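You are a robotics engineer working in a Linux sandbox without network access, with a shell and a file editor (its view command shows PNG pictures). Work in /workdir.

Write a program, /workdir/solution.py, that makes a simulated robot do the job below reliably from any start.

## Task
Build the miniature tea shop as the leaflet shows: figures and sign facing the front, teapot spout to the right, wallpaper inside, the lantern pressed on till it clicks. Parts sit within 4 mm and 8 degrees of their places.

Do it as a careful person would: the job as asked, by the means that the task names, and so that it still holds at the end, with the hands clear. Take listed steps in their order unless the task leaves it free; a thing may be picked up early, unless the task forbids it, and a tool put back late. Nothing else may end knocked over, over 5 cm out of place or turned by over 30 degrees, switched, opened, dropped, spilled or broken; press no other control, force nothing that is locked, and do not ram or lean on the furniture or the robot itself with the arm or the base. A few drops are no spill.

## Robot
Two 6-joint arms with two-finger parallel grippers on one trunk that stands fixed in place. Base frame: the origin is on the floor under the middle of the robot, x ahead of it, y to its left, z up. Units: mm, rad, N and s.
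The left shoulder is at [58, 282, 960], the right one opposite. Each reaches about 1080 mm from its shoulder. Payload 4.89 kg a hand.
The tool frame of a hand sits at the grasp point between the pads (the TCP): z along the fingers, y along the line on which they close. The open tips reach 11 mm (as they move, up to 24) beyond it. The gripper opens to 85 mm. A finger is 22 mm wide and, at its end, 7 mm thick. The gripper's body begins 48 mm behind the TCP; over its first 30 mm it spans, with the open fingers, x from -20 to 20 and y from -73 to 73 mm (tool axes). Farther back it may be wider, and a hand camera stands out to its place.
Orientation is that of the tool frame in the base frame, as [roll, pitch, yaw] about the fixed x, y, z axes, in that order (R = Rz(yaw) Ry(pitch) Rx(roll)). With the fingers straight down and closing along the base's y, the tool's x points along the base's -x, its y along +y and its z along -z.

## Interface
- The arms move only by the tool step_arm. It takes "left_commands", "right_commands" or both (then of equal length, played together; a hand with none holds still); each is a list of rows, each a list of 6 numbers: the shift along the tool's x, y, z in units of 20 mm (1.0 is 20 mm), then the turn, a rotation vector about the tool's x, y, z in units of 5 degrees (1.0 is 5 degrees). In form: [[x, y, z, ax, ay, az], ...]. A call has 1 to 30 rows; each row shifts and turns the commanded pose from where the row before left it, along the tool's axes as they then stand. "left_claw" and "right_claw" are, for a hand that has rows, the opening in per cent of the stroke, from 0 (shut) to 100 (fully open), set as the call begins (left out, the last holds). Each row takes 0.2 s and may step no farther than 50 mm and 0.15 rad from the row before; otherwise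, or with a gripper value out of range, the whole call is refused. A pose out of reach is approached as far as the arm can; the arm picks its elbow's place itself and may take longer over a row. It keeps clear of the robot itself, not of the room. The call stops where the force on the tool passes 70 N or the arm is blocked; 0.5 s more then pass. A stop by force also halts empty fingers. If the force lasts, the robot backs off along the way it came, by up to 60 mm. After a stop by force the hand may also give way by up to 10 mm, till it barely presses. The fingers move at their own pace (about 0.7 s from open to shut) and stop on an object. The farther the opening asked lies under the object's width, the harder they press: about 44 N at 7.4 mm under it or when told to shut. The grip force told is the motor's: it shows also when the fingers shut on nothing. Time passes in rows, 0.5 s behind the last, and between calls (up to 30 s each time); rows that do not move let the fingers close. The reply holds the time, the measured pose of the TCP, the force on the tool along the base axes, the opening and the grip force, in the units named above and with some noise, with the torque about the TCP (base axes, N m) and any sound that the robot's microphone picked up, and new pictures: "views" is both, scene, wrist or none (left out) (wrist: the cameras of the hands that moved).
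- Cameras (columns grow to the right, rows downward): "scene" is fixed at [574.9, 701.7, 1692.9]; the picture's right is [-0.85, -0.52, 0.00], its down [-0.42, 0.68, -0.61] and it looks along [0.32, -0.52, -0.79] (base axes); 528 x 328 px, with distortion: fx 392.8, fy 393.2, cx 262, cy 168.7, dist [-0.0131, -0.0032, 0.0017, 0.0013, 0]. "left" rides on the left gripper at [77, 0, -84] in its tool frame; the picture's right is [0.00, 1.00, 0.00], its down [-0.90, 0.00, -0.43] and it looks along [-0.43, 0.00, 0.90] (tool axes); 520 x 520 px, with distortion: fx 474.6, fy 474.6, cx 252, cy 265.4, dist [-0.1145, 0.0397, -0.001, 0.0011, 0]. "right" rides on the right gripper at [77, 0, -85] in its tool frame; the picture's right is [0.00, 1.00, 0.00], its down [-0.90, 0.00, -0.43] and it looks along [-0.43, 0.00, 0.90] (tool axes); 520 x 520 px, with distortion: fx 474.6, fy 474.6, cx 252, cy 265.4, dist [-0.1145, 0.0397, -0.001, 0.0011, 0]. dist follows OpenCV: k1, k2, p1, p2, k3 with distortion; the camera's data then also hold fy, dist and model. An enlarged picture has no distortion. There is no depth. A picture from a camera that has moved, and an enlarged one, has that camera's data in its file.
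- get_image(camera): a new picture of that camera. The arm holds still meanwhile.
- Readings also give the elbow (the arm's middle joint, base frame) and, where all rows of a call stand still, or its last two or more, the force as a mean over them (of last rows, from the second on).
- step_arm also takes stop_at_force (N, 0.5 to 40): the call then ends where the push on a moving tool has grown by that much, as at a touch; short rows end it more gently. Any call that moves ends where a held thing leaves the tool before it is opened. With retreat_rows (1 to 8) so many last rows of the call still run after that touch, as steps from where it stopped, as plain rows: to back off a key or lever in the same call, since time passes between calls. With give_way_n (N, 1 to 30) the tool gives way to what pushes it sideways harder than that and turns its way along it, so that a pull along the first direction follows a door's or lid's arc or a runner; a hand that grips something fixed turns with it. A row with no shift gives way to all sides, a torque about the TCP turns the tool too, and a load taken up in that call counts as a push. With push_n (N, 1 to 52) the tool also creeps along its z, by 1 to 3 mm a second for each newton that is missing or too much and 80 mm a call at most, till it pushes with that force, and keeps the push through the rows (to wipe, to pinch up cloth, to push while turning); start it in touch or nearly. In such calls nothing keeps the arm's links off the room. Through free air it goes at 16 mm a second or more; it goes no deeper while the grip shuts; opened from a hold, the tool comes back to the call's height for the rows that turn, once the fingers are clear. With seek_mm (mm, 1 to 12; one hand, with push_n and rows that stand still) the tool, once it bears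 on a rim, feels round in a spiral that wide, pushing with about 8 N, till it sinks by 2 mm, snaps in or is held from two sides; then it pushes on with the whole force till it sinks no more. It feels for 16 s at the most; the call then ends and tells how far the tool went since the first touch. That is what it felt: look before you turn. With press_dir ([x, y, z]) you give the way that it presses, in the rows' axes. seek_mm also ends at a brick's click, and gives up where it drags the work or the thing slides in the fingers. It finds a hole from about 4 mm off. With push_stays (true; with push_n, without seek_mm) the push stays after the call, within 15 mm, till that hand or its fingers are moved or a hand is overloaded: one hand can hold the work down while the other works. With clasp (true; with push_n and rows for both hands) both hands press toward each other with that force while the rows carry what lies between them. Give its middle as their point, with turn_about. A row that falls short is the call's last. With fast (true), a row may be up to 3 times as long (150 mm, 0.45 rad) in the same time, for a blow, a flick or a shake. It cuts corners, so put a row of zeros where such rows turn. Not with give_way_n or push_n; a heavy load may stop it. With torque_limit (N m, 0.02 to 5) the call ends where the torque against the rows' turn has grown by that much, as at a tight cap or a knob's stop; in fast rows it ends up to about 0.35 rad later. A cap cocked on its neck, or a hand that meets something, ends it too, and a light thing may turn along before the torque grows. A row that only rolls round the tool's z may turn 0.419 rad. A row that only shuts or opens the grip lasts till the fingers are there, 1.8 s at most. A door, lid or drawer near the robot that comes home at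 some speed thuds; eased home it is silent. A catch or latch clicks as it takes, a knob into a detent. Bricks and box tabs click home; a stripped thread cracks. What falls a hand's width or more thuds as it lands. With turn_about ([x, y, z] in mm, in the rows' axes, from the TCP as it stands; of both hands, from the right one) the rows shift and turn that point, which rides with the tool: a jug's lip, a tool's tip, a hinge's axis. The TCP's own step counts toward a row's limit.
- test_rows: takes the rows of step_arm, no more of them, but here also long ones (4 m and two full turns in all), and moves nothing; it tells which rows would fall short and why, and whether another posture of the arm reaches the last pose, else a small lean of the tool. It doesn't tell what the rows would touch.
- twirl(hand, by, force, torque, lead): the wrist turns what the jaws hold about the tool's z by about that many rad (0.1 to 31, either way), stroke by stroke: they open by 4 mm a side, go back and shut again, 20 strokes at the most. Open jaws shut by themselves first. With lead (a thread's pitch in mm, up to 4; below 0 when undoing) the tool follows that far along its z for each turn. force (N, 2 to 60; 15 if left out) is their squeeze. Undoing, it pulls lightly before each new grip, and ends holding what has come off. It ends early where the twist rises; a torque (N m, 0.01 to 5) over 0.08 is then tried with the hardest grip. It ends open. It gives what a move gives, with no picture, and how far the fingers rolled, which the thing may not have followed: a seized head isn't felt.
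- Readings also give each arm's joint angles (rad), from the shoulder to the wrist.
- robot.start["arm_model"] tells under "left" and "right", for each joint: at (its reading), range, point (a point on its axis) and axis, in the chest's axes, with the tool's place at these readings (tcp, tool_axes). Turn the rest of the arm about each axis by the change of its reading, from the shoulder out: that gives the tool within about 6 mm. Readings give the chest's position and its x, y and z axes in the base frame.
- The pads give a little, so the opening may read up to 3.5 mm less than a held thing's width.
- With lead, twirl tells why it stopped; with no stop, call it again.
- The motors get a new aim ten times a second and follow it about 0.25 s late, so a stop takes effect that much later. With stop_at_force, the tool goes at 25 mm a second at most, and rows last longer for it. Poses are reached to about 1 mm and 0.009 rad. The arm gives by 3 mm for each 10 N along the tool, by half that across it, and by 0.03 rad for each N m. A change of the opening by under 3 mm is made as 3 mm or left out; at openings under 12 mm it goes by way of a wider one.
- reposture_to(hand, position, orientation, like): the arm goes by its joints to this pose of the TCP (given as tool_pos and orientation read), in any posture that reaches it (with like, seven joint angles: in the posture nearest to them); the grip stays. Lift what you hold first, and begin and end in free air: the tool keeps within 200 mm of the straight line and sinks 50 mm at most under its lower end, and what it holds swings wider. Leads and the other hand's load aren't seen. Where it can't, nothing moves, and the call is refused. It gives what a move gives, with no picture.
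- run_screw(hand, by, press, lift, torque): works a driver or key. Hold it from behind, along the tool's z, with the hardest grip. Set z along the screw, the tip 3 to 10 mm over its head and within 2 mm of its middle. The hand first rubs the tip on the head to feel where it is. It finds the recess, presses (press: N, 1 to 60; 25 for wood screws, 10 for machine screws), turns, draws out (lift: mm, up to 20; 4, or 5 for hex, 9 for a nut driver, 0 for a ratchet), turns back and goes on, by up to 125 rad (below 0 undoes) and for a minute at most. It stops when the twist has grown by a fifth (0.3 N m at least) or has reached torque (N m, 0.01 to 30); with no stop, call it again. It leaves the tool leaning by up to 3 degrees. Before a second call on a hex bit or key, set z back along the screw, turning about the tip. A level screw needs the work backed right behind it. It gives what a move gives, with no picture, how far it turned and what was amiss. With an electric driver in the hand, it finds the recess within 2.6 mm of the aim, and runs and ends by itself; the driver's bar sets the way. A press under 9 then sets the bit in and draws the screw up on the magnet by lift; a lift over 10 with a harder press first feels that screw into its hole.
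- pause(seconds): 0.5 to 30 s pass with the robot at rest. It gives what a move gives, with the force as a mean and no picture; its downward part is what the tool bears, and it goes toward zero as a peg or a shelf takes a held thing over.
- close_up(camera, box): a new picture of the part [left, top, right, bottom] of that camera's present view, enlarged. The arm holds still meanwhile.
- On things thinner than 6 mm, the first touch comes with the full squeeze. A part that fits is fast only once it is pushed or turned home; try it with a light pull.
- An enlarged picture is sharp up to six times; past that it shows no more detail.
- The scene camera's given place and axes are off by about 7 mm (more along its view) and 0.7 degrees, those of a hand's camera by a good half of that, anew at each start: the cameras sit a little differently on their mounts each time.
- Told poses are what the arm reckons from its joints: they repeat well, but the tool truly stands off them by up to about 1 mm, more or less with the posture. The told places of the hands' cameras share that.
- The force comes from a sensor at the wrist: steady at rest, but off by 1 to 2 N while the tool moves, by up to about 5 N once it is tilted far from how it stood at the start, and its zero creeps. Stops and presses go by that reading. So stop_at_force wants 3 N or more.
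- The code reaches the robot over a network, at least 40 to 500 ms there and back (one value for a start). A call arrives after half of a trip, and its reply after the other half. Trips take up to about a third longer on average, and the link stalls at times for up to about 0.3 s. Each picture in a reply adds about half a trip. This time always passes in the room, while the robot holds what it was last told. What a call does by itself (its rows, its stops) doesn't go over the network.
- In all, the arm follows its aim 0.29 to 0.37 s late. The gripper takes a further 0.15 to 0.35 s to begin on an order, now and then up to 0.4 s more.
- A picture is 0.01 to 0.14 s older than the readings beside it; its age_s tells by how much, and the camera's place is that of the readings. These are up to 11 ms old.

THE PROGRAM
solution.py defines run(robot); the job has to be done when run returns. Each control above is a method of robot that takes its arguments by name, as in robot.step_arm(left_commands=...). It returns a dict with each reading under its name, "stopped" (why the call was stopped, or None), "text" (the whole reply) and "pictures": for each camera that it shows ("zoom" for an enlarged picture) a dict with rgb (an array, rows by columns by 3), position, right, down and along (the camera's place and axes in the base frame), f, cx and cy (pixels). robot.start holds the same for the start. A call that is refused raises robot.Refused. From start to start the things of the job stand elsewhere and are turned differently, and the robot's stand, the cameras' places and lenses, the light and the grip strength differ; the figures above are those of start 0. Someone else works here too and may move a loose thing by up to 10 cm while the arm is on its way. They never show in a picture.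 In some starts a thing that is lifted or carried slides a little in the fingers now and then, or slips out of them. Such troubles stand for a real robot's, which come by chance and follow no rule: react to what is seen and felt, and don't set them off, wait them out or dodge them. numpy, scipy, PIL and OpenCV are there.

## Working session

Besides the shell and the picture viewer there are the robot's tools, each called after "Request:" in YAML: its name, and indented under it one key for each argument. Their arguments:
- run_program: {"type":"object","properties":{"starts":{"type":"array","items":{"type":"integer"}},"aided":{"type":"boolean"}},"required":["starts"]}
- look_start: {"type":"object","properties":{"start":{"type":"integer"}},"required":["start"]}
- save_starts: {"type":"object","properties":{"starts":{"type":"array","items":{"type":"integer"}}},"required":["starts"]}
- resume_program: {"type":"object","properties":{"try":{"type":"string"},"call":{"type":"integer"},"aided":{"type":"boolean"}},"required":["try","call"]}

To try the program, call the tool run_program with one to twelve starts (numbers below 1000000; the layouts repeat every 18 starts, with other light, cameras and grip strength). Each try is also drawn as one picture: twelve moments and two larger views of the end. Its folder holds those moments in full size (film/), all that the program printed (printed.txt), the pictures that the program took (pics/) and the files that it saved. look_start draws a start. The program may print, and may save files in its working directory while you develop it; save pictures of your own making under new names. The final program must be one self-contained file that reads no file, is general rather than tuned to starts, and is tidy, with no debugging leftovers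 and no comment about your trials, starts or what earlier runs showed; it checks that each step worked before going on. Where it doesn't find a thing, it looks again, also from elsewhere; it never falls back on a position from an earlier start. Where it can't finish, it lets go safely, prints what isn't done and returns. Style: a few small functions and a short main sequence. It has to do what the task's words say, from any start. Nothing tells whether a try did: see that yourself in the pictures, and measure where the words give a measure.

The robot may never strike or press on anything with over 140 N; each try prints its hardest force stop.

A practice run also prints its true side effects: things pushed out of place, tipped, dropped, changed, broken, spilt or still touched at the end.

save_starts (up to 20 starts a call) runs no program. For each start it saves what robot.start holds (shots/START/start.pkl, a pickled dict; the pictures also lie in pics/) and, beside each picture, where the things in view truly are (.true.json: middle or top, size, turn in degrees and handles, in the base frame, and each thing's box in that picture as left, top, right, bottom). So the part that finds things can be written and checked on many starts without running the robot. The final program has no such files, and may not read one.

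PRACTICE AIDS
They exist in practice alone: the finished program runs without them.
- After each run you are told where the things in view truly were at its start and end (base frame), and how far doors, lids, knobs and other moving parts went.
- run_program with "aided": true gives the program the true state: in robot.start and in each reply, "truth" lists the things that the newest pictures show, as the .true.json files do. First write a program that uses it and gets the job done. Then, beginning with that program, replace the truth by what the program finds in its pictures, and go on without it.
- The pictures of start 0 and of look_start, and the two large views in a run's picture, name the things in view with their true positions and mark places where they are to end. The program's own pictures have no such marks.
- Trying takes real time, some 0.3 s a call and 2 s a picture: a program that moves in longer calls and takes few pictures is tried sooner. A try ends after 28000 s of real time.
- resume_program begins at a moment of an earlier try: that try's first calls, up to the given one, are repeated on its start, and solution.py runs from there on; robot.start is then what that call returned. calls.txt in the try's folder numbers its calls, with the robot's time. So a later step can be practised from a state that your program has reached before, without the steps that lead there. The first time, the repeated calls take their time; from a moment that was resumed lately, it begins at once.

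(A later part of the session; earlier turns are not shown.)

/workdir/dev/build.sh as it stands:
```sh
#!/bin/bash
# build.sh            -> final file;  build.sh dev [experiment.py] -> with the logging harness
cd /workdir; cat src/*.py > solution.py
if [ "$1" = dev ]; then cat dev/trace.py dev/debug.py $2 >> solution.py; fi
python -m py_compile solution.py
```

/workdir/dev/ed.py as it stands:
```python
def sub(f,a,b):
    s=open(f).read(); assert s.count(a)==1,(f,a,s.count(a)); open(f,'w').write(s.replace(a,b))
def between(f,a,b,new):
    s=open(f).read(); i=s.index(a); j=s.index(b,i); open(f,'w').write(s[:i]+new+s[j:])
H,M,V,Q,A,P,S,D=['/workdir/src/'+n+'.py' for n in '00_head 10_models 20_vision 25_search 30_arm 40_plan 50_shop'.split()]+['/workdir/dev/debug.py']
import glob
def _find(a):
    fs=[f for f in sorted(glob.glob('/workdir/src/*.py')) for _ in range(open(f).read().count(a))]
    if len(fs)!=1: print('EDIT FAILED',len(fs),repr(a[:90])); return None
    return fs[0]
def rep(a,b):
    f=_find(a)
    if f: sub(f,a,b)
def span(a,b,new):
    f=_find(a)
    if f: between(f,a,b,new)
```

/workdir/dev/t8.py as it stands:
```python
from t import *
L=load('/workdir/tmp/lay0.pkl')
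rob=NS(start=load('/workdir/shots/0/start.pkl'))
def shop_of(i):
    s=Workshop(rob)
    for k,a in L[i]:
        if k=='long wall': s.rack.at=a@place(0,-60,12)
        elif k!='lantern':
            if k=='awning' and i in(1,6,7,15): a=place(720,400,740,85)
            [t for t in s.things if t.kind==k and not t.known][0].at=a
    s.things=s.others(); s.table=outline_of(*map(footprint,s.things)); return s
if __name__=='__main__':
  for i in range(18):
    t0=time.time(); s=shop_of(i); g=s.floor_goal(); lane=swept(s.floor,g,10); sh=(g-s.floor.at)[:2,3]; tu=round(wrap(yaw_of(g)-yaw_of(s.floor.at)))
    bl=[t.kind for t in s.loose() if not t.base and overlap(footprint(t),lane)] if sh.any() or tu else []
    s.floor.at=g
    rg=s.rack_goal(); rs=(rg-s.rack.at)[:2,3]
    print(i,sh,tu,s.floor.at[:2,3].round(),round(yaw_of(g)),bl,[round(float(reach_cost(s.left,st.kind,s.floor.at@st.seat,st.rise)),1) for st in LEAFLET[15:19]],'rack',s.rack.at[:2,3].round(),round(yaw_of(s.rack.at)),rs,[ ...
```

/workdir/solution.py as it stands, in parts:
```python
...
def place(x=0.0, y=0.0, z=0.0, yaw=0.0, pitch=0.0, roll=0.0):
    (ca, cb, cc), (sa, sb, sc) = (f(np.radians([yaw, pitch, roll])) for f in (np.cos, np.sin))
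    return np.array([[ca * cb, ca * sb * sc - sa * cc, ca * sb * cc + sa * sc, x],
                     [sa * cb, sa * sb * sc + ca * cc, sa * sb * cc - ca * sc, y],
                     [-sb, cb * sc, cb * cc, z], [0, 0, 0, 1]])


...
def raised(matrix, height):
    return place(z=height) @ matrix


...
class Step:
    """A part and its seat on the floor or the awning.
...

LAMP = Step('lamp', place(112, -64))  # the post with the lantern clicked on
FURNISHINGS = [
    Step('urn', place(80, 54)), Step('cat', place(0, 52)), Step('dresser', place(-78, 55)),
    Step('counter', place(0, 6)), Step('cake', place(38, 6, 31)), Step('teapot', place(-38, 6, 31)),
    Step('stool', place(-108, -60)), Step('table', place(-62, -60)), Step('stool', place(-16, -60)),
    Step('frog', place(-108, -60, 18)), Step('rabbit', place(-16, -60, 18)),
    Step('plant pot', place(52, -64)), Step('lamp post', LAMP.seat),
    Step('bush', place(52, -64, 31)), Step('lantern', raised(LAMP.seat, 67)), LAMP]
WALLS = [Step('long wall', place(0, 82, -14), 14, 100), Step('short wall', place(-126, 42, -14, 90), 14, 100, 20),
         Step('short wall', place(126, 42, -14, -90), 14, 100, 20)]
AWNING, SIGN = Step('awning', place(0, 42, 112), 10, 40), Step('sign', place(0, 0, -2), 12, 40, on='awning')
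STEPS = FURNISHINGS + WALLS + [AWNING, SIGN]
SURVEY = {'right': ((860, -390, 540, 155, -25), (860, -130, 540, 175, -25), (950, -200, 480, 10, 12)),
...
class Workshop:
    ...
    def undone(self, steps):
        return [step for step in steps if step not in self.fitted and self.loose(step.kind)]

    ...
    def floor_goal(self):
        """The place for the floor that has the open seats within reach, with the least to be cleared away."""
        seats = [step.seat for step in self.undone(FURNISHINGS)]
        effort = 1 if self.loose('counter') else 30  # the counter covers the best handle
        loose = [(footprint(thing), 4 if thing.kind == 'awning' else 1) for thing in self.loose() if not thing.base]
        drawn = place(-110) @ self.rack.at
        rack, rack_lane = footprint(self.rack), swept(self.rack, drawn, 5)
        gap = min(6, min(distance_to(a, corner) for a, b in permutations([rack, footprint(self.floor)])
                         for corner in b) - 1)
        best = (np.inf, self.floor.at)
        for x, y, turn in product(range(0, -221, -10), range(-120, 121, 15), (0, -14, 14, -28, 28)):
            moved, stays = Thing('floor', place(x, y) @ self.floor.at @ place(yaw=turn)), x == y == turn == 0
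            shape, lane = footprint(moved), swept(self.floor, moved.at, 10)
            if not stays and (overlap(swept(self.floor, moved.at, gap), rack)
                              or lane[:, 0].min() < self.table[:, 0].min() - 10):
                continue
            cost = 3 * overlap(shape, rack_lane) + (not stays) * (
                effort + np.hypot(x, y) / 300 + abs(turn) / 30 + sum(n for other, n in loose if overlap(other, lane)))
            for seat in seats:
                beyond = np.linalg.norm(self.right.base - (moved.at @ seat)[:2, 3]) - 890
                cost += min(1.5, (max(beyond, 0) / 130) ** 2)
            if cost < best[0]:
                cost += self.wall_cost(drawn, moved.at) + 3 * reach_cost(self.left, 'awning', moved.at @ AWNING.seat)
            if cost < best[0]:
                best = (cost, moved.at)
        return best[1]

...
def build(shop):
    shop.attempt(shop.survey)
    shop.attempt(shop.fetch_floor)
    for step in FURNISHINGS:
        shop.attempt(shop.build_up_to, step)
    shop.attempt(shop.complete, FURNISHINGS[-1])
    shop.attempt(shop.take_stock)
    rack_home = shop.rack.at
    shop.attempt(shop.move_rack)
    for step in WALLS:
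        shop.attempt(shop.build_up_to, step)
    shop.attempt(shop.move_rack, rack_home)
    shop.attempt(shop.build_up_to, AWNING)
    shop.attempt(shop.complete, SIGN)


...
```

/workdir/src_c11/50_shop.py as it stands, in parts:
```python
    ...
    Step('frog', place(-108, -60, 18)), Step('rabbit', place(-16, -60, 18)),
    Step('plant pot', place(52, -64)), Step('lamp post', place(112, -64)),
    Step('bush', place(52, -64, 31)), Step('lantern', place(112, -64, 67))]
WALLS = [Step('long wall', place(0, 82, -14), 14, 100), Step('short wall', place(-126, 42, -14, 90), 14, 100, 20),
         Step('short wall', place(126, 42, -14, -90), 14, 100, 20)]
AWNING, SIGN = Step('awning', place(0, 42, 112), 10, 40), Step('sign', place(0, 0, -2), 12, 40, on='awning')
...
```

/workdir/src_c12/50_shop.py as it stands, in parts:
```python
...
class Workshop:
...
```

Request:
run_program:
  starts: [216,217,218,219,220,221,222,223,224,225,226,227]

```text
start 216: the program ran to its end; ended at 2404 s after 662 calls; force stops 0; side effects: none; picture: runs/038_start216/film.png
truly, at the start (base frame, mm): miniature shop floor middle [908.0, 104.0, 755.0], turned -88.0 degrees; miniature dresser middle [1075.0, -378.0, 776.0], turned -174.0 degrees; miniature counter middle [1048.0, -241.0, 760.0], turned 111.0 degrees; miniature tea urn middle [807.0, -168.0, 767.0], turned 126.0 degrees; miniature teapot middle [817.0, -86.0, 753.0], turned -88.0 degrees; miniature cake middle [880.0, -304.0, 749.0], turned 0.0 degrees; miniature table middle [961.0, -322.0, 758.0], turned 159.0 degrees; miniature stool middle [697.0, 80.0, 753.0], turned 8.0 degrees; miniature stool middle [749.0, -43.0, 753.0], turned 151.0 degrees; miniature plant pot middle [760.0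, -108.0, 760.0], turned -93.0 degrees; miniature bush middle [970.0, -137.0, 762.0], turned -139.0 degrees; miniature lamp post middle [780.0, -332.0, 777.0], turned -126.0 degrees; small cat figure middle [692.0, -22.0, 769.0], turned -93.0 degrees; small frog figure middle [722.0, -167.0, 768.0], turned 19.0 degrees; small rabbit figure middle [676.0, -278.0, 775.0], turned -70.0 degrees; long miniature wall middle [1005.0, 434.0, 813.0], turned -103.0 degrees
truly, at the end (base frame, mm): miniature shop floor middle [908.0, 104.0, 755.0], turned -88.0 degrees; miniature dresser middle [1075.0, -378.0, 776.0], turned -174.0 degrees; miniature counter middle [1048.0, -241.0, 760.0], turned 111.0 degrees; miniature tea urn middle [807.0, -168.0, 767.0], turned 126.0 degrees; miniature teapot middle [817.0, -86.0, 753.0], turned -88.0 degrees; miniature cake middle [880.0, -304.0, 749.0], turned 0.0 degrees; miniature table middle [961.0, -322.0, 758.0], turned 159.0 degrees; miniature stool middle [697.0, 80.0, 753.0], turned 8.0 degrees; miniature stool middle [749.0, -43.0, 753.0], turned 151.0 degrees; miniature plant pot middle [760.0, -108.0, 760.0], turned -93.0 degrees; miniature bush middle [970.0, -137.0, 762.0], turned -139.0 degrees; miniature lamp post middle [780.0, -332.0, 777.0], turned -126.0 degrees; small cat figure middle [692.0, -22.0, 769.0], turned -93.0 degrees; small frog figure middle [722.0, -167.0, 768.0], turned 19.0 degrees; small rabbit figure middle [676.0, -278.0, 775.0], turned -70.0 degrees; long miniature wall middle [1005.0, 434.0, 813.0], turned -103.0 degrees
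Mishap: not found: lamp.
Mishap: not found: lamp.
Mishap: not found: lamp.
Mishap: not found: lamp.
Mishap: not found: lamp.
Mishap: not found: lamp.
Mishap: not found: lamp.
Mishap: not found: lamp.
Stopped: not found: lamp. Not fitted: urn, cat, dresser, counter, cake, teapot, stool, table, stool, frog, rabbit, plant pot, lamp post, bush, lantern, lamp, awning, long wall, short wall, short wall, sign.

start 217: the program ran to its end; ended at 2280 s after 668 calls; force stops 0; side effects: none; picture: runs/038_start217/film.png
truly, at the start (base frame, mm): miniature shop floor middle [864.0, -40.0, 755.0], turned -87.0 degrees; miniature dresser middle [978.0, -270.0, 776.0], turned -6.0 degrees; miniature counter middle [789.0, -408.0, 760.0], turned 88.0 degrees; miniature tea urn middle [669.0, -155.0, 767.0], turned 8.0 degrees; miniature teapot middle [830.0, -254.0, 753.0], turned -104.0 degrees; miniature cake middle [730.0, -289.0, 749.0], turned -94.0 degrees; miniature table middle [985.0, -381.0, 758.0], turned 101.0 degrees; miniature stool middle [903.0, -330.0, 753.0], turned -38.0 degrees; miniature stool middle [883.0, -530.0, 753.0], turned -144.0 degrees; miniature plant pot middle [765.0, -228.0, 760.0], turned 98.0 degrees; miniature bush middle [717.0, 52.0, 762.0], turned 6.0 degrees; miniature lamp post middle [914.0, -221.0, 777.0], turned 27.0 degrees; small cat figure middle [664.0, -228.0, 769.0], turned -72.0 degrees; small frog figure middle [668.0, -296.0, 768.0], turned -100.0 degrees; small rabbit figure middle [673.0, -411.0, 775.0], turned -68.0 degrees; long miniature wall middle [1029.0, 269.0, 813.0], turned -86.0 degrees
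truly, at the end (base frame, mm): miniature shop floor middle [864.0, -40.0, 755.0], turned -87.0 degrees; miniature dresser middle [978.0, -270.0, 776.0], turned -6.0 degrees; miniature counter middle [789.0, -408.0, 760.0], turned 88.0 degrees; miniature tea urn middle [669.0, -155.0, 767.0], turned 8.0 degrees; miniature teapot middle [830.0, -254.0, 753.0], turned -104.0 degrees; miniature cake middle [730.0, -289.0, 749.0], turned -94.0 degrees; miniature table middle [985.0, -381.0, 758.0], turned 101.0 degrees; miniature stool middle [903.0, -330.0, 753.0], turned -38.0 degrees; miniature stool middle [883.0, -530.0, 753.0], turned -144.0 degrees; miniature plant pot middle [765.0, -228.0, 760.0], turned 98.0 degrees; miniature bush middle [717.0, 52.0, 762.0], turned 6.0 degrees; miniature lamp post middle [914.0, -221.0, 777.0], turned 27.0 degrees; small cat figure middle [664.0, -228.0, 769.0], turned -72.0 degrees; small frog figure middle [668.0, -296.0, 768.0], turned -100.0 degrees; small rabbit figure middle [673.0, -411.0, 775.0], turned -68.0 degrees; long miniature wall middle [1029.0, 269.0, 813.0], turned -86.0 degrees
Mishap: not found: lamp.
Mishap: not found: lamp.
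Mishap: not found: lamp.
Mishap: not found: lamp.
Mishap: not found: lamp.
Mishap: not found: lamp.
Mishap: not found: lamp.
Mishap: not found: lamp.
Stopped: not found: lamp. Not fitted: urn, cat, dresser, counter, cake, teapot, stool, table, stool, frog, rabbit, plant pot, lamp post, bush, lantern, lamp, awning, long wall, short wall, short wall, sign.

start 218: the program ran to its end; ended at 2590 s after 660 calls; force stops 0; side effects: none; picture: runs/038_start218/film.png
truly, at the start (base frame, mm): miniature shop floor middle [820.0, 47.0, 755.0], turned -30.0 degrees; miniature dresser middle [664.0, -407.0, 776.0], turned 6.0 degrees; miniature counter middle [995.0, -298.0, 760.0], turned 78.0 degrees; miniature tea urn middle [903.0, -366.0, 767.0], turned 113.0 degrees; miniature teapot middle [926.0, -166.0, 753.0], turned -65.0 degrees; miniature cake middle [827.0, -453.0, 749.0], turned -62.0 degrees; miniature table middle [857.0, -157.0, 758.0], turned -60.0 degrees; miniature stool middle [818.0, -312.0, 753.0], turned -89.0 degrees; miniature stool middle [836.0, -239.0, 753.0], turned -71.0 degrees; miniature plant pot middle [756.0, -203.0, 760.0], turned -114.0 degrees; miniature bush middle [919.0, -296.0, 762.0], turned 67.0 degrees; miniature lamp post middle [758.0, -421.0, 777.0], turned 115.0 degrees; small cat figure middle [658.0, -149.0, 769.0], turned 58.0 degrees; small frog figure middle [674.0, -264.0, 768.0], turned -92.0 degrees; small rabbit figure middle [676.0, -345.0, 775.0], turned -133.0 degrees; long miniature wall middle [984.0, 417.0, 813.0], turned -80.0 degrees
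truly, at the end (base frame, mm): miniature shop floor middle [820.0, 47.0, 755.0], turned -30.0 degrees; miniature dresser middle [664.0, -407.0, 776.0], turned 6.0 degrees; miniature counter middle [995.0, -298.0, 760.0], turned 78.0 degrees; miniature tea urn middle [903.0, -366.0, 767.0], turned 113.0 degrees; miniature teapot middle [926.0, -166.0, 753.0], turned -65.0 degrees; miniature cake middle [827.0, -453.0, 749.0], turned -62.0 degrees; miniature table middle [857.0, -157.0, 758.0], turned -60.0 degrees; miniature stool middle [818.0, -312.0, 753.0], turned -89.0 degrees; miniature stool middle [836.0, -239.0, 753.0], turned -71.0 degrees; miniature plant pot middle [756.0, -203.0, 760.0], turned -114.0 degrees; miniature bush middle [919.0, -296.0, 762.0], turned 67.0 degrees; miniature lamp post middle [758.0, -421.0, 777.0], turned 115.0 degrees; small cat figure middle [658.0, -149.0, 769.0], turned 58.0 degrees; small frog figure middle [674.0, -264.0, 768.0], turned -92.0 degrees; small rabbit figure middle [676.0, -345.0, 775.0], turned -133.0 degrees; long miniature wall middle [984.0, 417.0, 813.0], turned -80.0 degrees
Mishap: not found: lamp.
Mishap: not found: lamp.
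Mishap: not found: lamp.
Mishap: not found: lamp.
Mishap: not found: lamp.
Mishap: not found: lamp.
Mishap: not found: lamp.
Mishap: not found: lamp.
Stopped: not found: lamp. Not fitted: urn, cat, dresser, counter, cake, teapot, stool, table, stool, frog, rabbit, plant pot, lamp post, bush, lantern, lamp, awning, long wall, short wall, short wall, sign.

start 219: the program ran to its end; ended at 2413 s after 661 calls; force stops 0; side effects: none; picture: runs/038_start219/film.png
truly, at the start (base frame, mm): miniature shop floor middle [897.0, 149.0, 755.0], turned -91.0 degrees; miniature dresser middle [1085.0, -312.0, 776.0], turned -65.0 degrees; miniature counter middle [808.0, -151.0, 760.0], turned -119.0 degrees; miniature tea urn middle [700.0, 90.0, 767.0], turned -45.0 degrees; miniature teapot middle [875.0, -49.0, 753.0], turned -79.0 degrees; miniature cake middle [968.0, -187.0, 749.0], turned 153.0 degrees; miniature table middle [965.0, -77.0, 758.0], turned 126.0 degrees; miniature stool middle [671.0, 155.0, 753.0], turned 160.0 degrees; miniature stool middle [760.0, 114.0, 753.0], turned -140.0 degrees; miniature plant pot middle [821.0, -37.0, 760.0], turned -5.0 degrees; miniature bush middle [678.0, 29.0, 762.0], turned -93.0 degrees; miniature lamp post middle [936.0, -327.0, 777.0], turned -9.0 degrees; small cat figure middle [671.0, -47.0, 769.0], turned -55.0 degrees; small frog figure middle [674.0, -148.0, 768.0], turned -88.0 degrees; small rabbit figure middle [759.0, -309.0, 775.0], turned -119.0 degrees; long miniature wall middle [986.0, 473.0, 813.0], turned -92.0 degrees
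truly, at the end (base frame, mm): miniature shop floor middle [897.0, 149.0, 755.0], turned -91.0 degrees; miniature dresser middle [1085.0, -312.0, 776.0], turned -65.0 degrees; miniature counter middle [808.0, -151.0, 760.0], turned -119.0 degrees; miniature tea urn middle [700.0, 90.0, 767.0], turned -45.0 degrees; miniature teapot middle [875.0, -49.0, 753.0], turned -79.0 degrees; miniature cake middle [968.0, -187.0, 749.0], turned 153.0 degrees; miniature table middle [965.0, -77.0, 758.0], turned 126.0 degrees; miniature stool middle [671.0, 155.0, 753.0], turned 160.0 degrees; miniature stool middle [760.0, 114.0, 753.0], turned -140.0 degrees; miniature plant pot middle [821.0, -37.0, 760.0], turned -5.0 degrees; miniature bush middle [678.0, 29.0, 762.0], turned -93.0 degrees; miniature lamp post middle [936.0, -327.0, 777.0], turned -9.0 degrees; small cat figure middle [671.0, -47.0, 769.0], turned -55.0 degrees; small frog figure middle [674.0, -148.0, 768.0], turned -88.0 degrees; small rabbit figure middle [759.0, -309.0, 775.0], turned -119.0 degrees; long miniature wall middle [986.0, 473.0, 813.0], turned -92.0 degrees
Mishap: not found: lamp.
Mishap: not found: lamp.
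Mishap: not found: lamp.
Mishap: not found: lamp.
Mishap: not found: lamp.
Mishap: not found: lamp.
Mishap: not found: lamp.
Mishap: not found: lamp.
Stopped: not found: lamp. Not fitted: urn, cat, dresser, counter, cake, teapot, stool, table, stool, frog, rabbit, plant pot, lamp post, bush, lantern, lamp, awning, long wall, short wall, short wall, sign.

start 220: the program ran to its end; ended at 2390 s after 659 calls; force stops 0; side effects: none; picture: runs/038_start220/film.png
truly, at the start (base frame, mm): miniature shop floor middle [890.0, 60.0, 755.0], turned -87.0 degrees; miniature dresser middle [796.0, -271.0, 776.0], turned -94.0 degrees; miniature counter middle [1044.0, -175.0, 760.0], turned -98.0 degrees; miniature tea urn middle [725.0, 49.0, 767.0], turned 76.0 degrees; miniature teapot middle [869.0, -145.0, 753.0], turned -8.0 degrees; miniature cake middle [1034.0, 42.0, 749.0], turned -46.0 degrees; miniature table middle [739.0, -20.0, 758.0], turned 124.0 degrees; miniature stool middle [937.0, -154.0, 753.0], turned 16.0 degrees; miniature stool middle [784.0, -386.0, 753.0], turned -39.0 degrees; miniature plant pot middle [750.0, -94.0, 760.0], turned -86.0 degrees; miniature bush middle [659.0, -184.0, 762.0], turned -44.0 degrees; miniature lamp post middle [987.0, -342.0, 777.0], turned -163.0 degrees; small cat figure middle [651.0, -88.0, 769.0], turned 3.0 degrees; small frog figure middle [805.0, -172.0, 768.0], turned 4.0 degrees; small rabbit figure middle [694.0, -287.0, 775.0], turned -113.0 degrees; long miniature wall middle [979.0, 402.0, 813.0], turned -101.0 degrees
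truly, at the end (base frame, mm): miniature shop floor middle [890.0, 60.0, 755.0], turned -87.0 degrees; miniature dresser middle [796.0, -271.0, 776.0], turned -94.0 degrees; miniature counter middle [1044.0, -175.0, 760.0], turned -98.0 degrees; miniature tea urn middle [725.0, 49.0, 767.0], turned 76.0 degrees; miniature teapot middle [869.0, -145.0, 753.0], turned -8.0 degrees; miniature cake middle [1034.0, 42.0, 749.0], turned -46.0 degrees; miniature table middle [739.0, -20.0, 758.0], turned 124.0 degrees; miniature stool middle [937.0, -154.0, 753.0], turned 16.0 degrees; miniature stool middle [784.0, -386.0, 753.0], turned -39.0 degrees; miniature plant pot middle [750.0, -94.0, 760.0], turned -86.0 degrees; miniature bush middle [659.0, -184.0, 762.0], turned -44.0 degrees; miniature lamp post middle [987.0, -342.0, 777.0], turned -163.0 degrees; small cat figure middle [651.0, -88.0, 769.0], turned 3.0 degrees; small frog figure middle [805.0, -172.0, 768.0], turned 4.0 degrees; small rabbit figure middle [694.0, -287.0, 775.0], turned -113.0 degrees; long miniature wall middle [979.0, 402.0, 813.0], turned -101.0 degrees
Mishap: not found: lamp.
Mishap: not found: lamp.
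Mishap: not found: lamp.
Mishap: not found: lamp.
Mishap: not found: lamp.
Mishap: not found: lamp.
Mishap: not found: lamp.
Mishap: not found: lamp.
Stopped: not found: lamp. Not fitted: urn, cat, dresser, counter, cake, teapot, stool, table, stool, frog, rabbit, plant pot, lamp post, bush, lantern, lamp, awning, long wall, short wall, short wall, sign.

start 221: the program ran to its end; ended at 2293 s after 659 calls; force stops 0; side effects: none; picture: runs/038_start221/film.png
truly, at the start (base frame, mm): miniature shop floor middle [919.0, 31.0, 755.0], turned -90.0 degrees; miniature dresser middle [988.0, -189.0, 776.0], turned 27.0 degrees; miniature counter middle [691.0, -52.0, 760.0], turned 155.0 degrees; miniature tea urn middle [876.0, -477.0, 767.0], turned -15.0 degrees; miniature teapot middle [884.0, -171.0, 753.0], turned 8.0 degrees; miniature cake middle [793.0, -108.0, 749.0], turned -90.0 degrees; miniature table middle [754.0, 122.0, 758.0], turned -38.0 degrees; miniature stool middle [776.0, -198.0, 753.0], turned 170.0 degrees; miniature stool middle [940.0, -243.0, 753.0], turned 101.0 degrees; miniature plant pot middle [825.0, -200.0, 760.0], turned -85.0 degrees; miniature bush middle [938.0, -300.0, 762.0], turned -14.0 degrees; miniature lamp post middle [721.0, -353.0, 777.0], turned 121.0 degrees; small cat figure middle [671.0, -144.0, 769.0], turned 164.0 degrees; small frog figure middle [663.0, -207.0, 768.0], turned 128.0 degrees; small rabbit figure middle [652.0, -297.0, 775.0], turned -89.0 degrees; long miniature wall middle [969.0, 406.0, 813.0], turned -78.0 degrees
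truly, at the end (base frame, mm): miniature shop floor middle [919.0, 31.0, 755.0], turned -90.0 degrees; miniature dresser middle [988.0, -189.0, 776.0], turned 27.0 degrees; miniature counter middle [691.0, -52.0, 760.0], turned 155.0 degrees; miniature tea urn middle [876.0, -477.0, 767.0], turned -15.0 degrees; miniature teapot middle [884.0, -171.0, 753.0], turned 8.0 degrees; miniature cake middle [793.0, -108.0, 749.0], turned -90.0 degrees; miniature table middle [754.0, 122.0, 758.0], turned -38.0 degrees; miniature stool middle [776.0, -198.0, 753.0], turned 170.0 degrees; miniature stool middle [940.0, -243.0, 753.0], turned 101.0 degrees; miniature plant pot middle [825.0, -200.0, 760.0], turned -85.0 degrees; miniature bush middle [938.0, -300.0, 762.0], turned -14.0 degrees; miniature lamp post middle [721.0, -353.0, 777.0], turned 121.0 degrees; small cat figure middle [671.0, -144.0, 769.0], turned 164.0 degrees; small frog figure middle [663.0, -207.0, 768.0], turned 128.0 degrees; small rabbit figure middle [652.0, -297.0, 775.0], turned -89.0 degrees; long miniature wall middle [969.0, 406.0, 813.0], turned -78.0 degrees
Mishap: not found: lamp.
Mishap: not found: lamp.
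Mishap: not found: lamp.
Mishap: not found: lamp.
Mishap: not found: lamp.
Mishap: not found: lamp.
Mishap: not found: lamp.
Mishap: not found: lamp.
Stopped: not found: lamp. Not fitted: urn, cat, dresser, counter, cake, teapot, stool, table, stool, frog, rabbit, plant pot, lamp post, bush, lantern, lamp, awning, long wall, short wall, short wall, sign.

start 222: the program ran to its end; ended at 2416 s after 660 calls; force stops 0; side effects: none; picture: runs/038_start222/film.png
truly, at the start (base frame, mm): miniature shop floor middle [856.0, 49.0, 755.0], turned -156.0 degrees; miniature dresser middle [802.0, -354.0, 776.0], turned -93.0 degrees; miniature counter middle [1017.0, -221.0, 760.0], turned 109.0 degrees; miniature tea urn middle [846.0, -133.0, 767.0], turned -97.0 degrees; miniature teapot middle [932.0, -228.0, 753.0], turned -74.0 degrees; miniature cake middle [720.0, -439.0, 749.0], turned -146.0 degrees; miniature table middle [936.0, -319.0, 758.0], turned -78.0 degrees; miniature stool middle [835.0, -212.0, 753.0], turned 156.0 degrees; miniature stool middle [881.0, -350.0, 753.0], turned 174.0 degrees; miniature plant pot middle [655.0, -49.0, 760.0], turned -94.0 degrees; miniature bush middle [663.0, -363.0, 762.0], turned -85.0 degrees; miniature lamp post middle [1025.0, -319.0, 777.0], turned -37.0 degrees; small cat figure middle [661.0, -139.0, 769.0], turned -89.0 degrees; small frog figure middle [678.0, -258.0, 768.0], turned -75.0 degrees; small rabbit figure middle [776.0, -228.0, 775.0], turned -72.0 degrees; long miniature wall middle [1048.0, 400.0, 813.0], turned -70.0 degrees
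truly, at the end (base frame, mm): miniature shop floor middle [856.0, 49.0, 755.0], turned -156.0 degrees; miniature dresser middle [802.0, -354.0, 776.0], turned -93.0 degrees; miniature counter middle [1017.0, -221.0, 760.0], turned 109.0 degrees; miniature tea urn middle [846.0, -133.0, 767.0], turned -97.0 degrees; miniature teapot middle [932.0, -228.0, 753.0], turned -74.0 degrees; miniature cake middle [720.0, -439.0, 749.0], turned -146.0 degrees; miniature table middle [936.0, -319.0, 758.0], turned -78.0 degrees; miniature stool middle [835.0, -212.0, 753.0], turned 156.0 degrees; miniature stool middle [881.0, -350.0, 753.0], turned 174.0 degrees; miniature plant pot middle [655.0, -49.0, 760.0], turned -94.0 degrees; miniature bush middle [663.0, -363.0, 762.0], turned -85.0 degrees; miniature lamp post middle [1025.0, -319.0, 777.0], turned -37.0 degrees; small cat figure middle [661.0, -139.0, 769.0], turned -89.0 degrees; small frog figure middle [678.0, -258.0, 768.0], turned -75.0 degrees; small rabbit figure middle [776.0, -228.0, 775.0], turned -72.0 degrees; long miniature wall middle [1048.0, 400.0, 813.0], turned -70.0 degrees
Mishap: not found: lamp.
Mishap: not found: lamp.
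Mishap: not found: lamp.
Mishap: not found: lamp.
Mishap: not found: lamp.
Mishap: not found: lamp.
Mishap: not found: lamp.
Mishap: not found: lamp.
Stopped: not found: lamp. Not fitted: urn, cat, dresser, counter, cake, teapot, stool, table, stool, frog, rabbit, plant pot, lamp post, bush, lantern, lamp, awning, long wall, short wall, short wall, sign.

start 223: the program ran to its end; ended at 2315 s after 661 calls; force stops 0; side effects: none; picture: runs/038_start223/film.png
truly, at the start (base frame, mm): miniature shop floor middle [907.0, 91.0, 755.0], turned -88.0 degrees; miniature dresser middle [820.0, -223.0, 776.0], turned -95.0 degrees; miniature counter middle [992.0, -269.0, 760.0], turned 63.0 degrees; miniature tea urn middle [705.0, 128.0, 767.0], turned -78.0 degrees; miniature teapot middle [882.0, -231.0, 753.0], turned -90.0 degrees; miniature cake middle [957.0, -136.0, 749.0], turned 139.0 degrees; miniature table middle [872.0, -99.0, 758.0], turned 30.0 degrees; miniature stool middle [661.0, -388.0, 753.0], turned 83.0 degrees; miniature stool middle [785.0, -308.0, 753.0], turned -58.0 degrees; miniature plant pot middle [699.0, -23.0, 760.0], turned -131.0 degrees; miniature bush middle [758.0, 21.0, 762.0], turned 13.0 degrees; miniature lamp post middle [810.0, -410.0, 777.0], turned -147.0 degrees; small cat figure middle [668.0, -150.0, 769.0], turned -70.0 degrees; small frog figure middle [797.0, -131.0, 768.0], turned -75.0 degrees; small rabbit figure middle [663.0, -312.0, 775.0], turned -11.0 degrees; long miniature wall middle [935.0, 400.0, 813.0], turned -90.0 degrees
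truly, at the end (base frame, mm): miniature shop floor middle [907.0, 91.0, 755.0], turned -88.0 degrees; miniature dresser middle [820.0, -223.0, 776.0], turned -95.0 degrees; miniature counter middle [992.0, -269.0, 760.0], turned 63.0 degrees; miniature tea urn middle [705.0, 128.0, 767.0], turned -78.0 degrees; miniature teapot middle [882.0, -231.0, 753.0], turned -90.0 degrees; miniature cake middle [957.0, -136.0, 749.0], turned 139.0 degrees; miniature table middle [872.0, -99.0, 758.0], turned 30.0 degrees; miniature stool middle [661.0, -388.0, 753.0], turned 83.0 degrees; miniature stool middle [785.0, -308.0, 753.0], turned -58.0 degrees; miniature plant pot middle [699.0, -23.0, 760.0], turned -131.0 degrees; miniature bush middle [758.0, 21.0, 762.0], turned 13.0 degrees; miniature lamp post middle [810.0, -410.0, 777.0], turned -147.0 degrees; small cat figure middle [668.0, -150.0, 769.0], turned -70.0 degrees; small frog figure middle [797.0, -131.0, 768.0], turned -75.0 degrees; small rabbit figure middle [663.0, -312.0, 775.0], turned -11.0 degrees; long miniature wall middle [935.0, 400.0, 813.0], turned -90.0 degrees
Mishap: not found: lamp.
Mishap: not found: lamp.
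Mishap: not found: lamp.
Mishap: not found: lamp.
Mishap: not found: lamp.
Mishap: not found: lamp.
Mishap: not found: lamp.
Mishap: not found: lamp.
Stopped: not found: lamp. Not fitted: urn, cat, dresser, counter, cake, teapot, stool, table, stool, frog, rabbit, plant pot, lamp post, bush, lantern, lamp, awning, long wall, short wall, short wall, sign.

start 224: the program ran to its end; ended at 2431 s after 661 calls; force stops 0; side effects: none; picture: runs/038_start224/film.png
truly, at the start (base frame, mm): miniature shop floor middle [883.0, 47.0, 755.0], turned -88.0 degrees; miniature dresser middle [891.0, -352.0, 776.0], turned -160.0 degrees; miniature counter middle [849.0, -467.0, 760.0], turned -56.0 degrees; miniature tea urn middle [857.0, -161.0, 767.0], turned -23.0 degrees; miniature teapot middle [888.0, -232.0, 753.0], turned -80.0 degrees; miniature cake middle [1023.0, -88.0, 749.0], turned 79.0 degrees; miniature table middle [984.0, -161.0, 758.0], turned 86.0 degrees; miniature stool middle [718.0, -222.0, 753.0], turned -167.0 degrees; miniature stool middle [774.0, -268.0, 753.0], turned -16.0 degrees; miniature plant pot middle [794.0, -183.0, 760.0], turned -9.0 degrees; miniature bush middle [1011.0, -248.0, 762.0], turned 141.0 degrees; miniature lamp post middle [734.0, -27.0, 777.0], turned -98.0 degrees; small cat figure middle [668.0, -104.0, 769.0], turned -76.0 degrees; small frog figure middle [658.0, -189.0, 768.0], turned -116.0 degrees; small rabbit figure middle [756.0, -388.0, 775.0], turned -67.0 degrees; long miniature wall middle [995.0, 374.0, 813.0], turned -95.0 degrees
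truly, at the end (base frame, mm): miniature shop floor middle [883.0, 47.0, 755.0], turned -88.0 degrees; miniature dresser middle [891.0, -352.0, 776.0], turned -160.0 degrees; miniature counter middle [849.0, -467.0, 760.0], turned -56.0 degrees; miniature tea urn middle [857.0, -161.0, 767.0], turned -23.0 degrees; miniature teapot middle [888.0, -232.0, 753.0], turned -80.0 degrees; miniature cake middle [1023.0, -88.0, 749.0], turned 79.0 degrees; miniature table middle [984.0, -161.0, 758.0], turned 86.0 degrees; miniature stool middle [718.0, -222.0, 753.0], turned -167.0 degrees; miniature plant pot middle [794.0, -183.0, 760.0], turned -9.0 degrees; miniature bush middle [1011.0, -248.0, 762.0], turned 141.0 degrees; miniature lamp post middle [734.0, -27.0, 777.0], turned -98.0 degrees; small rabbit figure middle [756.0, -388.0, 775.0], turned -67.0 degrees; long miniature wall middle [995.0, 374.0, 813.0], turned -95.0 degrees; short miniature wall middle [941.0, 448.0, 818.0], turned -95.0 degrees; short miniature wall middle [930.0, 309.0, 818.0], turned -95.0 degrees; striped awning middle [718.0, 381.0, 745.0], turned -97.0 degrees
Mishap: not found: lamp.
Mishap: not found: lamp.
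Mishap: not found: lamp.
Mishap: not found: lamp.
Mishap: not found: lamp.
Mishap: not found: lamp.
Mishap: not found: lamp.
Mishap: not found: lamp.
Stopped: not found: lamp. Not fitted: urn, cat, dresser, counter, cake, teapot, stool, table, stool, frog, rabbit, plant pot, lamp post, bush, lantern, lamp, awning, long wall, short wall, short wall, sign.

start 225: the program ran to its end; ended at 2259 s after 669 calls; force stops 0; side effects: none; picture: runs/038_start225/film.png
truly, at the start (base frame, mm): miniature shop floor middle [889.0, -6.0, 755.0], turned -91.0 degrees; miniature dresser middle [830.0, -489.0, 776.0], turned 76.0 degrees; miniature counter middle [739.0, -524.0, 760.0], turned -79.0 degrees; miniature tea urn middle [674.0, -129.0, 767.0], turned 170.0 degrees; miniature teapot middle [877.0, -269.0, 753.0], turned -81.0 degrees; miniature cake middle [980.0, -302.0, 749.0], turned -17.0 degrees; miniature table middle [733.0, 26.0, 758.0], turned 125.0 degrees; miniature stool middle [904.0, -213.0, 753.0], turned 67.0 degrees; miniature stool middle [743.0, -411.0, 753.0], turned -160.0 degrees; miniature plant pot middle [755.0, -209.0, 760.0], turned -87.0 degrees; miniature bush middle [666.0, -38.0, 762.0], turned -20.0 degrees; miniature lamp post middle [892.0, -344.0, 777.0], turned -158.0 degrees; small cat figure middle [801.0, -305.0, 769.0], turned -79.0 degrees; small frog figure middle [680.0, -306.0, 768.0], turned -79.0 degrees; small rabbit figure middle [665.0, -374.0, 775.0], turned -80.0 degrees; long miniature wall middle [1003.0, 312.0, 813.0], turned -91.0 degrees
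truly, at the end (base frame, mm): miniature dresser middle [830.0, -489.0, 776.0], turned 76.0 degrees; miniature counter middle [739.0, -524.0, 760.0], turned -79.0 degrees; miniature cake middle [980.0, -302.0, 749.0], turned -17.0 degrees; miniature stool middle [743.0, -411.0, 753.0], turned -160.0 degrees; miniature plant pot middle [755.0, -209.0, 760.0], turned -87.0 degrees; miniature lamp post middle [892.0, -344.0, 777.0], turned -158.0 degrees; small frog figure middle [680.0, -306.0, 768.0], turned -79.0 degrees; small rabbit figure middle [665.0, -374.0, 775.0], turned -80.0 degrees; long miniature wall middle [1003.0, 312.0, 813.0], turned -91.0 degrees; short miniature wall middle [944.0, 383.0, 818.0], turned -91.0 degrees; short miniature wall middle [942.0, 243.0, 818.0], turned -91.0 degrees; striped awning middle [752.0, 417.0, 745.0], turned 111.0 degrees; shop sign middle [883.0, 314.0, 772.0], turned -91.0 degrees; miniature lantern middle [818.0, -385.0, 753.0], turned 90.0 degrees
Mishap: not found: lamp.
Mishap: not found: lamp.
Mishap: not found: lamp.
Mishap: not found: lamp.
Mishap: not found: lamp.
Mishap: not found: lamp.
Mishap: not found: lamp.
Mishap: not found: lamp.
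Stopped: not found: lamp. Not fitted: urn, cat, dresser, counter, cake, teapot, stool, table, stool, frog, rabbit, plant pot, lamp post, bush, lantern, lamp, awning, long wall, short wall, short wall, sign.

start 226: the program ran to its end; ended at 2403 s after 652 calls; force stops 0; side effects: none; picture: runs/038_start226/film.png
truly, at the start (base frame, mm): miniature shop floor middle [794.0, 64.0, 755.0], turned -177.0 degrees; miniature dresser middle [761.0, -87.0, 776.0], turned 177.0 degrees; miniature counter middle [895.0, -119.0, 760.0], turned -179.0 degrees; miniature tea urn middle [805.0, -194.0, 767.0], turned 122.0 degrees; miniature teapot middle [875.0, -261.0, 753.0], turned -85.0 degrees; miniature cake middle [805.0, -432.0, 749.0], turned -82.0 degrees; miniature table middle [989.0, -278.0, 758.0], turned 21.0 degrees; miniature stool middle [983.0, -358.0, 753.0], turned 173.0 degrees; miniature stool middle [673.0, -395.0, 753.0], turned 132.0 degrees; miniature plant pot middle [689.0, -95.0, 760.0], turned -121.0 degrees; miniature bush middle [952.0, -195.0, 762.0], turned -113.0 degrees; miniature lamp post middle [819.0, -313.0, 777.0], turned 89.0 degrees; small cat figure middle [682.0, -157.0, 769.0], turned -91.0 degrees; small frog figure middle [708.0, -222.0, 768.0], turned -70.0 degrees; small rabbit figure middle [663.0, -339.0, 775.0], turned -102.0 degrees; long miniature wall middle [1024.0, 376.0, 813.0], turned -86.0 degrees
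truly, at the end (base frame, mm): miniature shop floor middle [794.0, 64.0, 755.0], turned -177.0 degrees; miniature dresser middle [761.0, -87.0, 776.0], turned 177.0 degrees; miniature counter middle [895.0, -119.0, 760.0], turned -179.0 degrees; miniature tea urn middle [805.0, -194.0, 767.0], turned 122.0 degrees; miniature teapot middle [875.0, -261.0, 753.0], turned -85.0 degrees; miniature cake middle [805.0, -432.0, 749.0], turned -82.0 degrees; miniature table middle [989.0, -278.0, 758.0], turned 21.0 degrees; miniature stool middle [983.0, -358.0, 753.0], turned 173.0 degrees; miniature stool middle [673.0, -395.0, 753.0], turned 132.0 degrees; miniature plant pot middle [689.0, -95.0, 760.0], turned -121.0 degrees; miniature bush middle [952.0, -195.0, 762.0], turned -113.0 degrees; miniature lamp post middle [819.0, -313.0, 777.0], turned 89.0 degrees; small cat figure middle [682.0, -157.0, 769.0], turned -91.0 degrees; small frog figure middle [708.0, -222.0, 768.0], turned -70.0 degrees; small rabbit figure middle [663.0, -339.0, 775.0], turned -102.0 degrees; long miniature wall middle [1024.0, 376.0, 813.0], turned -86.0 degrees
Mishap: not found: lamp.
Mishap: not found: lamp.
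Mishap: not found: lamp.
Mishap: not found: lamp.
Mishap: not found: lamp.
Mishap: not found: lamp.
Mishap: not found: lamp.
Mishap: not found: lamp.
Stopped: not found: lamp. Not fitted: urn, cat, dresser, counter, cake, teapot, stool, table, stool, frog, rabbit, plant pot, lamp post, bush, lantern, lamp, awning, long wall, short wall, short wall, sign.

start 227: the program ran to its end; ended at 2202 s after 617 calls; force stops 0; side effects: none; picture: runs/038_start227/film.png
truly, at the start (base frame, mm): miniature shop floor middle [915.0, 126.0, 755.0], turned -91.0 degrees; miniature dresser middle [886.0, -257.0, 776.0], turned 19.0 degrees; miniature counter middle [996.0, -96.0, 760.0], turned 162.0 degrees; miniature tea urn middle [811.0, -228.0, 767.0], turned -90.0 degrees; miniature teapot middle [887.0, -76.0, 753.0], turned 112.0 degrees; miniature cake middle [975.0, -174.0, 749.0], turned -150.0 degrees; miniature table middle [908.0, -170.0, 758.0], turned 6.0 degrees; miniature stool middle [738.0, -257.0, 753.0], turned -95.0 degrees; miniature stool middle [749.0, 60.0, 753.0], turned -87.0 degrees; miniature plant pot middle [663.0, -20.0, 760.0], turned -71.0 degrees; miniature bush middle [1054.0, -208.0, 762.0], turned -67.0 degrees; miniature lamp post middle [815.0, -127.0, 777.0], turned 133.0 degrees; small cat figure middle [670.0, 84.0, 769.0], turned 127.0 degrees; small frog figure middle [655.0, -150.0, 768.0], turned -89.0 degrees; small rabbit figure middle [737.0, -109.0, 775.0], turned -107.0 degrees; long miniature wall middle [902.0, 485.0, 813.0], turned -107.0 degrees
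truly, at the end (base frame, mm): miniature shop floor middle [978.0, 109.0, 755.0], turned -91.0 degrees; miniature dresser middle [886.0, -257.0, 776.0], turned 19.0 degrees; miniature counter middle [996.0, -96.0, 760.0], turned 162.0 degrees; miniature tea urn middle [811.0, -228.0, 767.0], turned -90.0 degrees; miniature teapot middle [887.0, -76.0, 753.0], turned 112.0 degrees; miniature cake middle [975.0, -174.0, 749.0], turned -150.0 degrees; miniature table middle [908.0, -170.0, 758.0], turned 6.0 degrees; miniature stool middle [738.0, -257.0, 753.0], turned -95.0 degrees; miniature stool middle [749.0, 60.0, 753.0], turned -87.0 degrees; miniature plant pot middle [663.0, -20.0, 760.0], turned -71.0 degrees; miniature bush middle [1054.0, -208.0, 762.0], turned -67.0 degrees; miniature lamp post middle [815.0, -127.0, 777.0], turned 133.0 degrees; small cat figure middle [670.0, 84.0, 769.0], turned 127.0 degrees; small frog figure middle [655.0, -150.0, 768.0], turned -89.0 degrees; small rabbit figure middle [737.0, -109.0, 775.0], turned -107.0 degrees; long miniature wall middle [902.0, 485.0, 813.0], turned -107.0 degrees
Mishap: the floor does not show well enough to check the camera.
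Mishap: not found: lamp.
Mishap: not found: lamp.
Mishap: not found: lamp.
Mishap: not found: lamp.
Mishap: not found: lamp.
Mishap: not found: lamp.
Mishap: not found: lamp.
Stopped: not found: lamp. Not fitted: urn, cat, dresser, counter, cake, teapot, stool, table, stool, frog, rabbit, plant pot, lamp post, bush, lantern, lamp, awning, long wall, short wall, short wall, sign.
```

```bash
cd /workdir/dev; cat > /tmp/e.py <<'E'
from ed import *
rep("""LAMP = Step('lamp', place(112, -64))  # the post with the lantern clicked on
FURNISHINGS""", "FURNISHINGS")
rep("""Step('lamp post', LAMP.seat),""", """Step('lamp post', place(112, -64)),""")
rep("""Step('lantern', raised(LAMP.seat, 67)), LAMP]
""", """Step('lantern', place(112, -64, 67))]
LAMP = Step('lamp', place(112, -64))  # the post, once the lantern has clicked onto it
""")
rep("STEPS = FURNISHINGS + WALLS", "STEPS = FURNISHINGS + [LAMP] + WALLS")
rep("self.undone(FURNISHINGS)", "self.undone(FURNISHINGS + [LAMP])")
rep("shop.complete, FURNISHINGS[-1]", "shop.complete, LAMP")
E
PYTHONPATH=. python /tmp/e.py; cd ..; bash dev/build.sh; grep -n "FURNISHINGS\|LAMP" solution.py; cat dev/dry.py | cut -c1-200
```

```text
1329:FURNISHINGS = [
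1336:LAMP = Step('lamp', place(112, -64))  # the post, once the lantern has clicked onto it
1340:STEPS = FURNISHINGS + [LAMP] + WALLS + [AWNING, SIGN]
1361:        self.things = ([self.floor, self.rack] + [Thing(step.kind) for step in FURNISHINGS + [AWNING]]
1925:        seats = [step.seat for step in self.undone(FURNISHINGS + [LAMP])]
2040:        self.things.append(Thing('lamp', LAMP.seat, self.floor))
2106:    for step in FURNISHINGS:
2108:    shop.attempt(shop.complete, LAMP)
from t import *
import t8
def rand_shop(seed):
    r=np.random.default_rng(seed); s=Workshop(t8.rob)
    def put(t,f,gap):
        for _ in range(3000):
            t.local=f()
            if np.linalg.norm(s.right.base-t.at[:2,3])>1030 and t.kind not in('floor','rack','awning'): continue
            if not any(overlap(outline_of(footprint(t),margin=gap),footprint(o)) for o in s.others(t) if not o.base): return
        raise Trouble('layout')
    put(s.floor,lambda:place(r.uniform(790,925),r.uniform(-45,160),762,-90+r.uniform(-5,5) if r.random()<.5 else r.uniform(-180,180)),0)
    put(s.rack,lambda:place(r.uniform(845,1000),r.uniform(265,515),762,r.uniform(-115,-68)),18)
    for t in s.things[2:]:
        if t.kind=='awning': put(t,lambda:place(r.uniform(660,760),r.uniform(330,540),740,90+r.uniform(-25,25)),20)
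    for t in s.things[2:]:
        if not t.known:
            fig=t.kind in('cat','frog','rabbit')
            put(t,lambda:place(r.uniform(645,800 if fig else 1085),r.uniform(-530,130),740,r.uniform(-180,180)),28)
    s.table=outline_of(*map(footprint,s.things)); return s
def dry(s):
    log=[]
    for a in s.arms: a.swing=max(a.swing,(s.table[:,1]*a.side).max()+225)
    def carry(thing,plan,step=None):
        sup=step and s.support(step); g=Rotation.from_matrix((plan.grip@DOWN)[:3,:3]).as_euler('xyz',degrees=True)
        if not step: log.append('r:'+thing.kind[:4])
        elif step.kind in SUNK or step is AWNING or plan.cost>2.5: log.append(f'{thing.kind[:2]}{plan.arm.name[0].upper()}{-g[1]:.0f}'+(f'c{plan.cost:.1f}' if plan.cost>2.5 else ''))
        if step and step.kind in SUNK:
            o=s.partner(plan.arm); at=raised(plan.goal,step.engage+22); mid=apply(at,corners_of(thing.kind).mean(0)/2); T=Terrain(s.others())
            n=[y for y in(-45,-10,-80) if viewpoint(o,mid,400,near([y*o.side],20),(35,28,42),T) is not None]
            if len(n)<3: log.append(f'aside{n}')
        thing.local,thing.base=(inv(sup.at)@plan.goal if step else plan.goal),sup
    def slide(slab,handle,goal):
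        if footprint_shift(slab,goal)<8: return
        lane=swept(slab,goal,10)
        for thing in s.loose():
            if not thing.base and overlap(footprint(thing),lane): carry(thing,s.relay_plan(thing,keep_off=[lane]))
        log.append('by:'+s.drawing_plan(slab,handle,goal)[0].kind[:4])
        log.append(f'{slab.kind}{(goal-slab.at)[:2,3].round().astype(int)}{wrap(yaw_of(goal)-yaw_of(slab.at)):.0f}'); slab.at=goal
    s.carry,s.slide=carry,slide; s.study=lambda t:None; s.survey=s.press_lantern=s.review=lambda *a:None
    s.check_shop=s.take_stock=lambda: 0; s.attempt=lambda f,*a: f(*a); inst=s.install; s.install=lambda st: s.loose(st.kind) and inst(st)
    log.append(f'F{s.floor.at[0,3]:.0f},{s.floor.at[1,3]:.0f},{yaw_of(s.floor.at):.0f}')
    try: build(s)
    except Trouble as e: log.append('!!!! '+str(e))
    return ' '.join(log)
if __name__=='__main__':
    for i in range(int(sys.argv[1]),int(sys.argv[2])):
        t0=time.time()
        try: s=t8.shop_of(i) if i<18 else rand_shop(i)
        except Trouble: continue
        print(i,dry(s),f'{time.time()-t0:.0f}s',flush=True)
```

```bash
cd /workdir/dev; sed -i "s/    return ' '.join(log)/    return ' '.join(log)+f' fitted {len(s.fitted)} loose {len(s.loose())}'/" dry.py; timeout 500 python dry.py 0 3; python - <<'E'
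from t import *
import t8
print([t.kind for t in Workshop(t8.rob).things])
E
```

```text
0 F908,104,-88 r:cat r:stoo r:awni by:floo floor[-150   45]0 r:coun by:sign rack[-50   0]0 loL-12 shL0 shL0 by:sign rack[50  0]0 awL0 siL0 fitted 19 loose 0 32s
1 F864,-40,-87 r:urn r:bush by:floo floor[-110    0]0 by:sign rack[-90  15]0 loL-20 shL0 shL-20 by:sign rack[ 90 -15]0 awL0 siL0 fitted 19 loose 0 28s
2 F820,47,-30 by:floo floor[-30  45]28 r:coun by:sign rack[-50   0]0 loL0 shL0 shL-20 by:sign rack[50  0]0 awL0 siL0 fitted 19 loose 0 27s
['floor', 'rack', 'urn', 'cat', 'dresser', 'counter', 'cake', 'teapot', 'stool', 'table', 'stool', 'frog', 'rabbit', 'plant pot', 'lamp post', 'bush', 'lantern', 'awning', 'long wall', 'short wall', 'short wall', 'sign']
```

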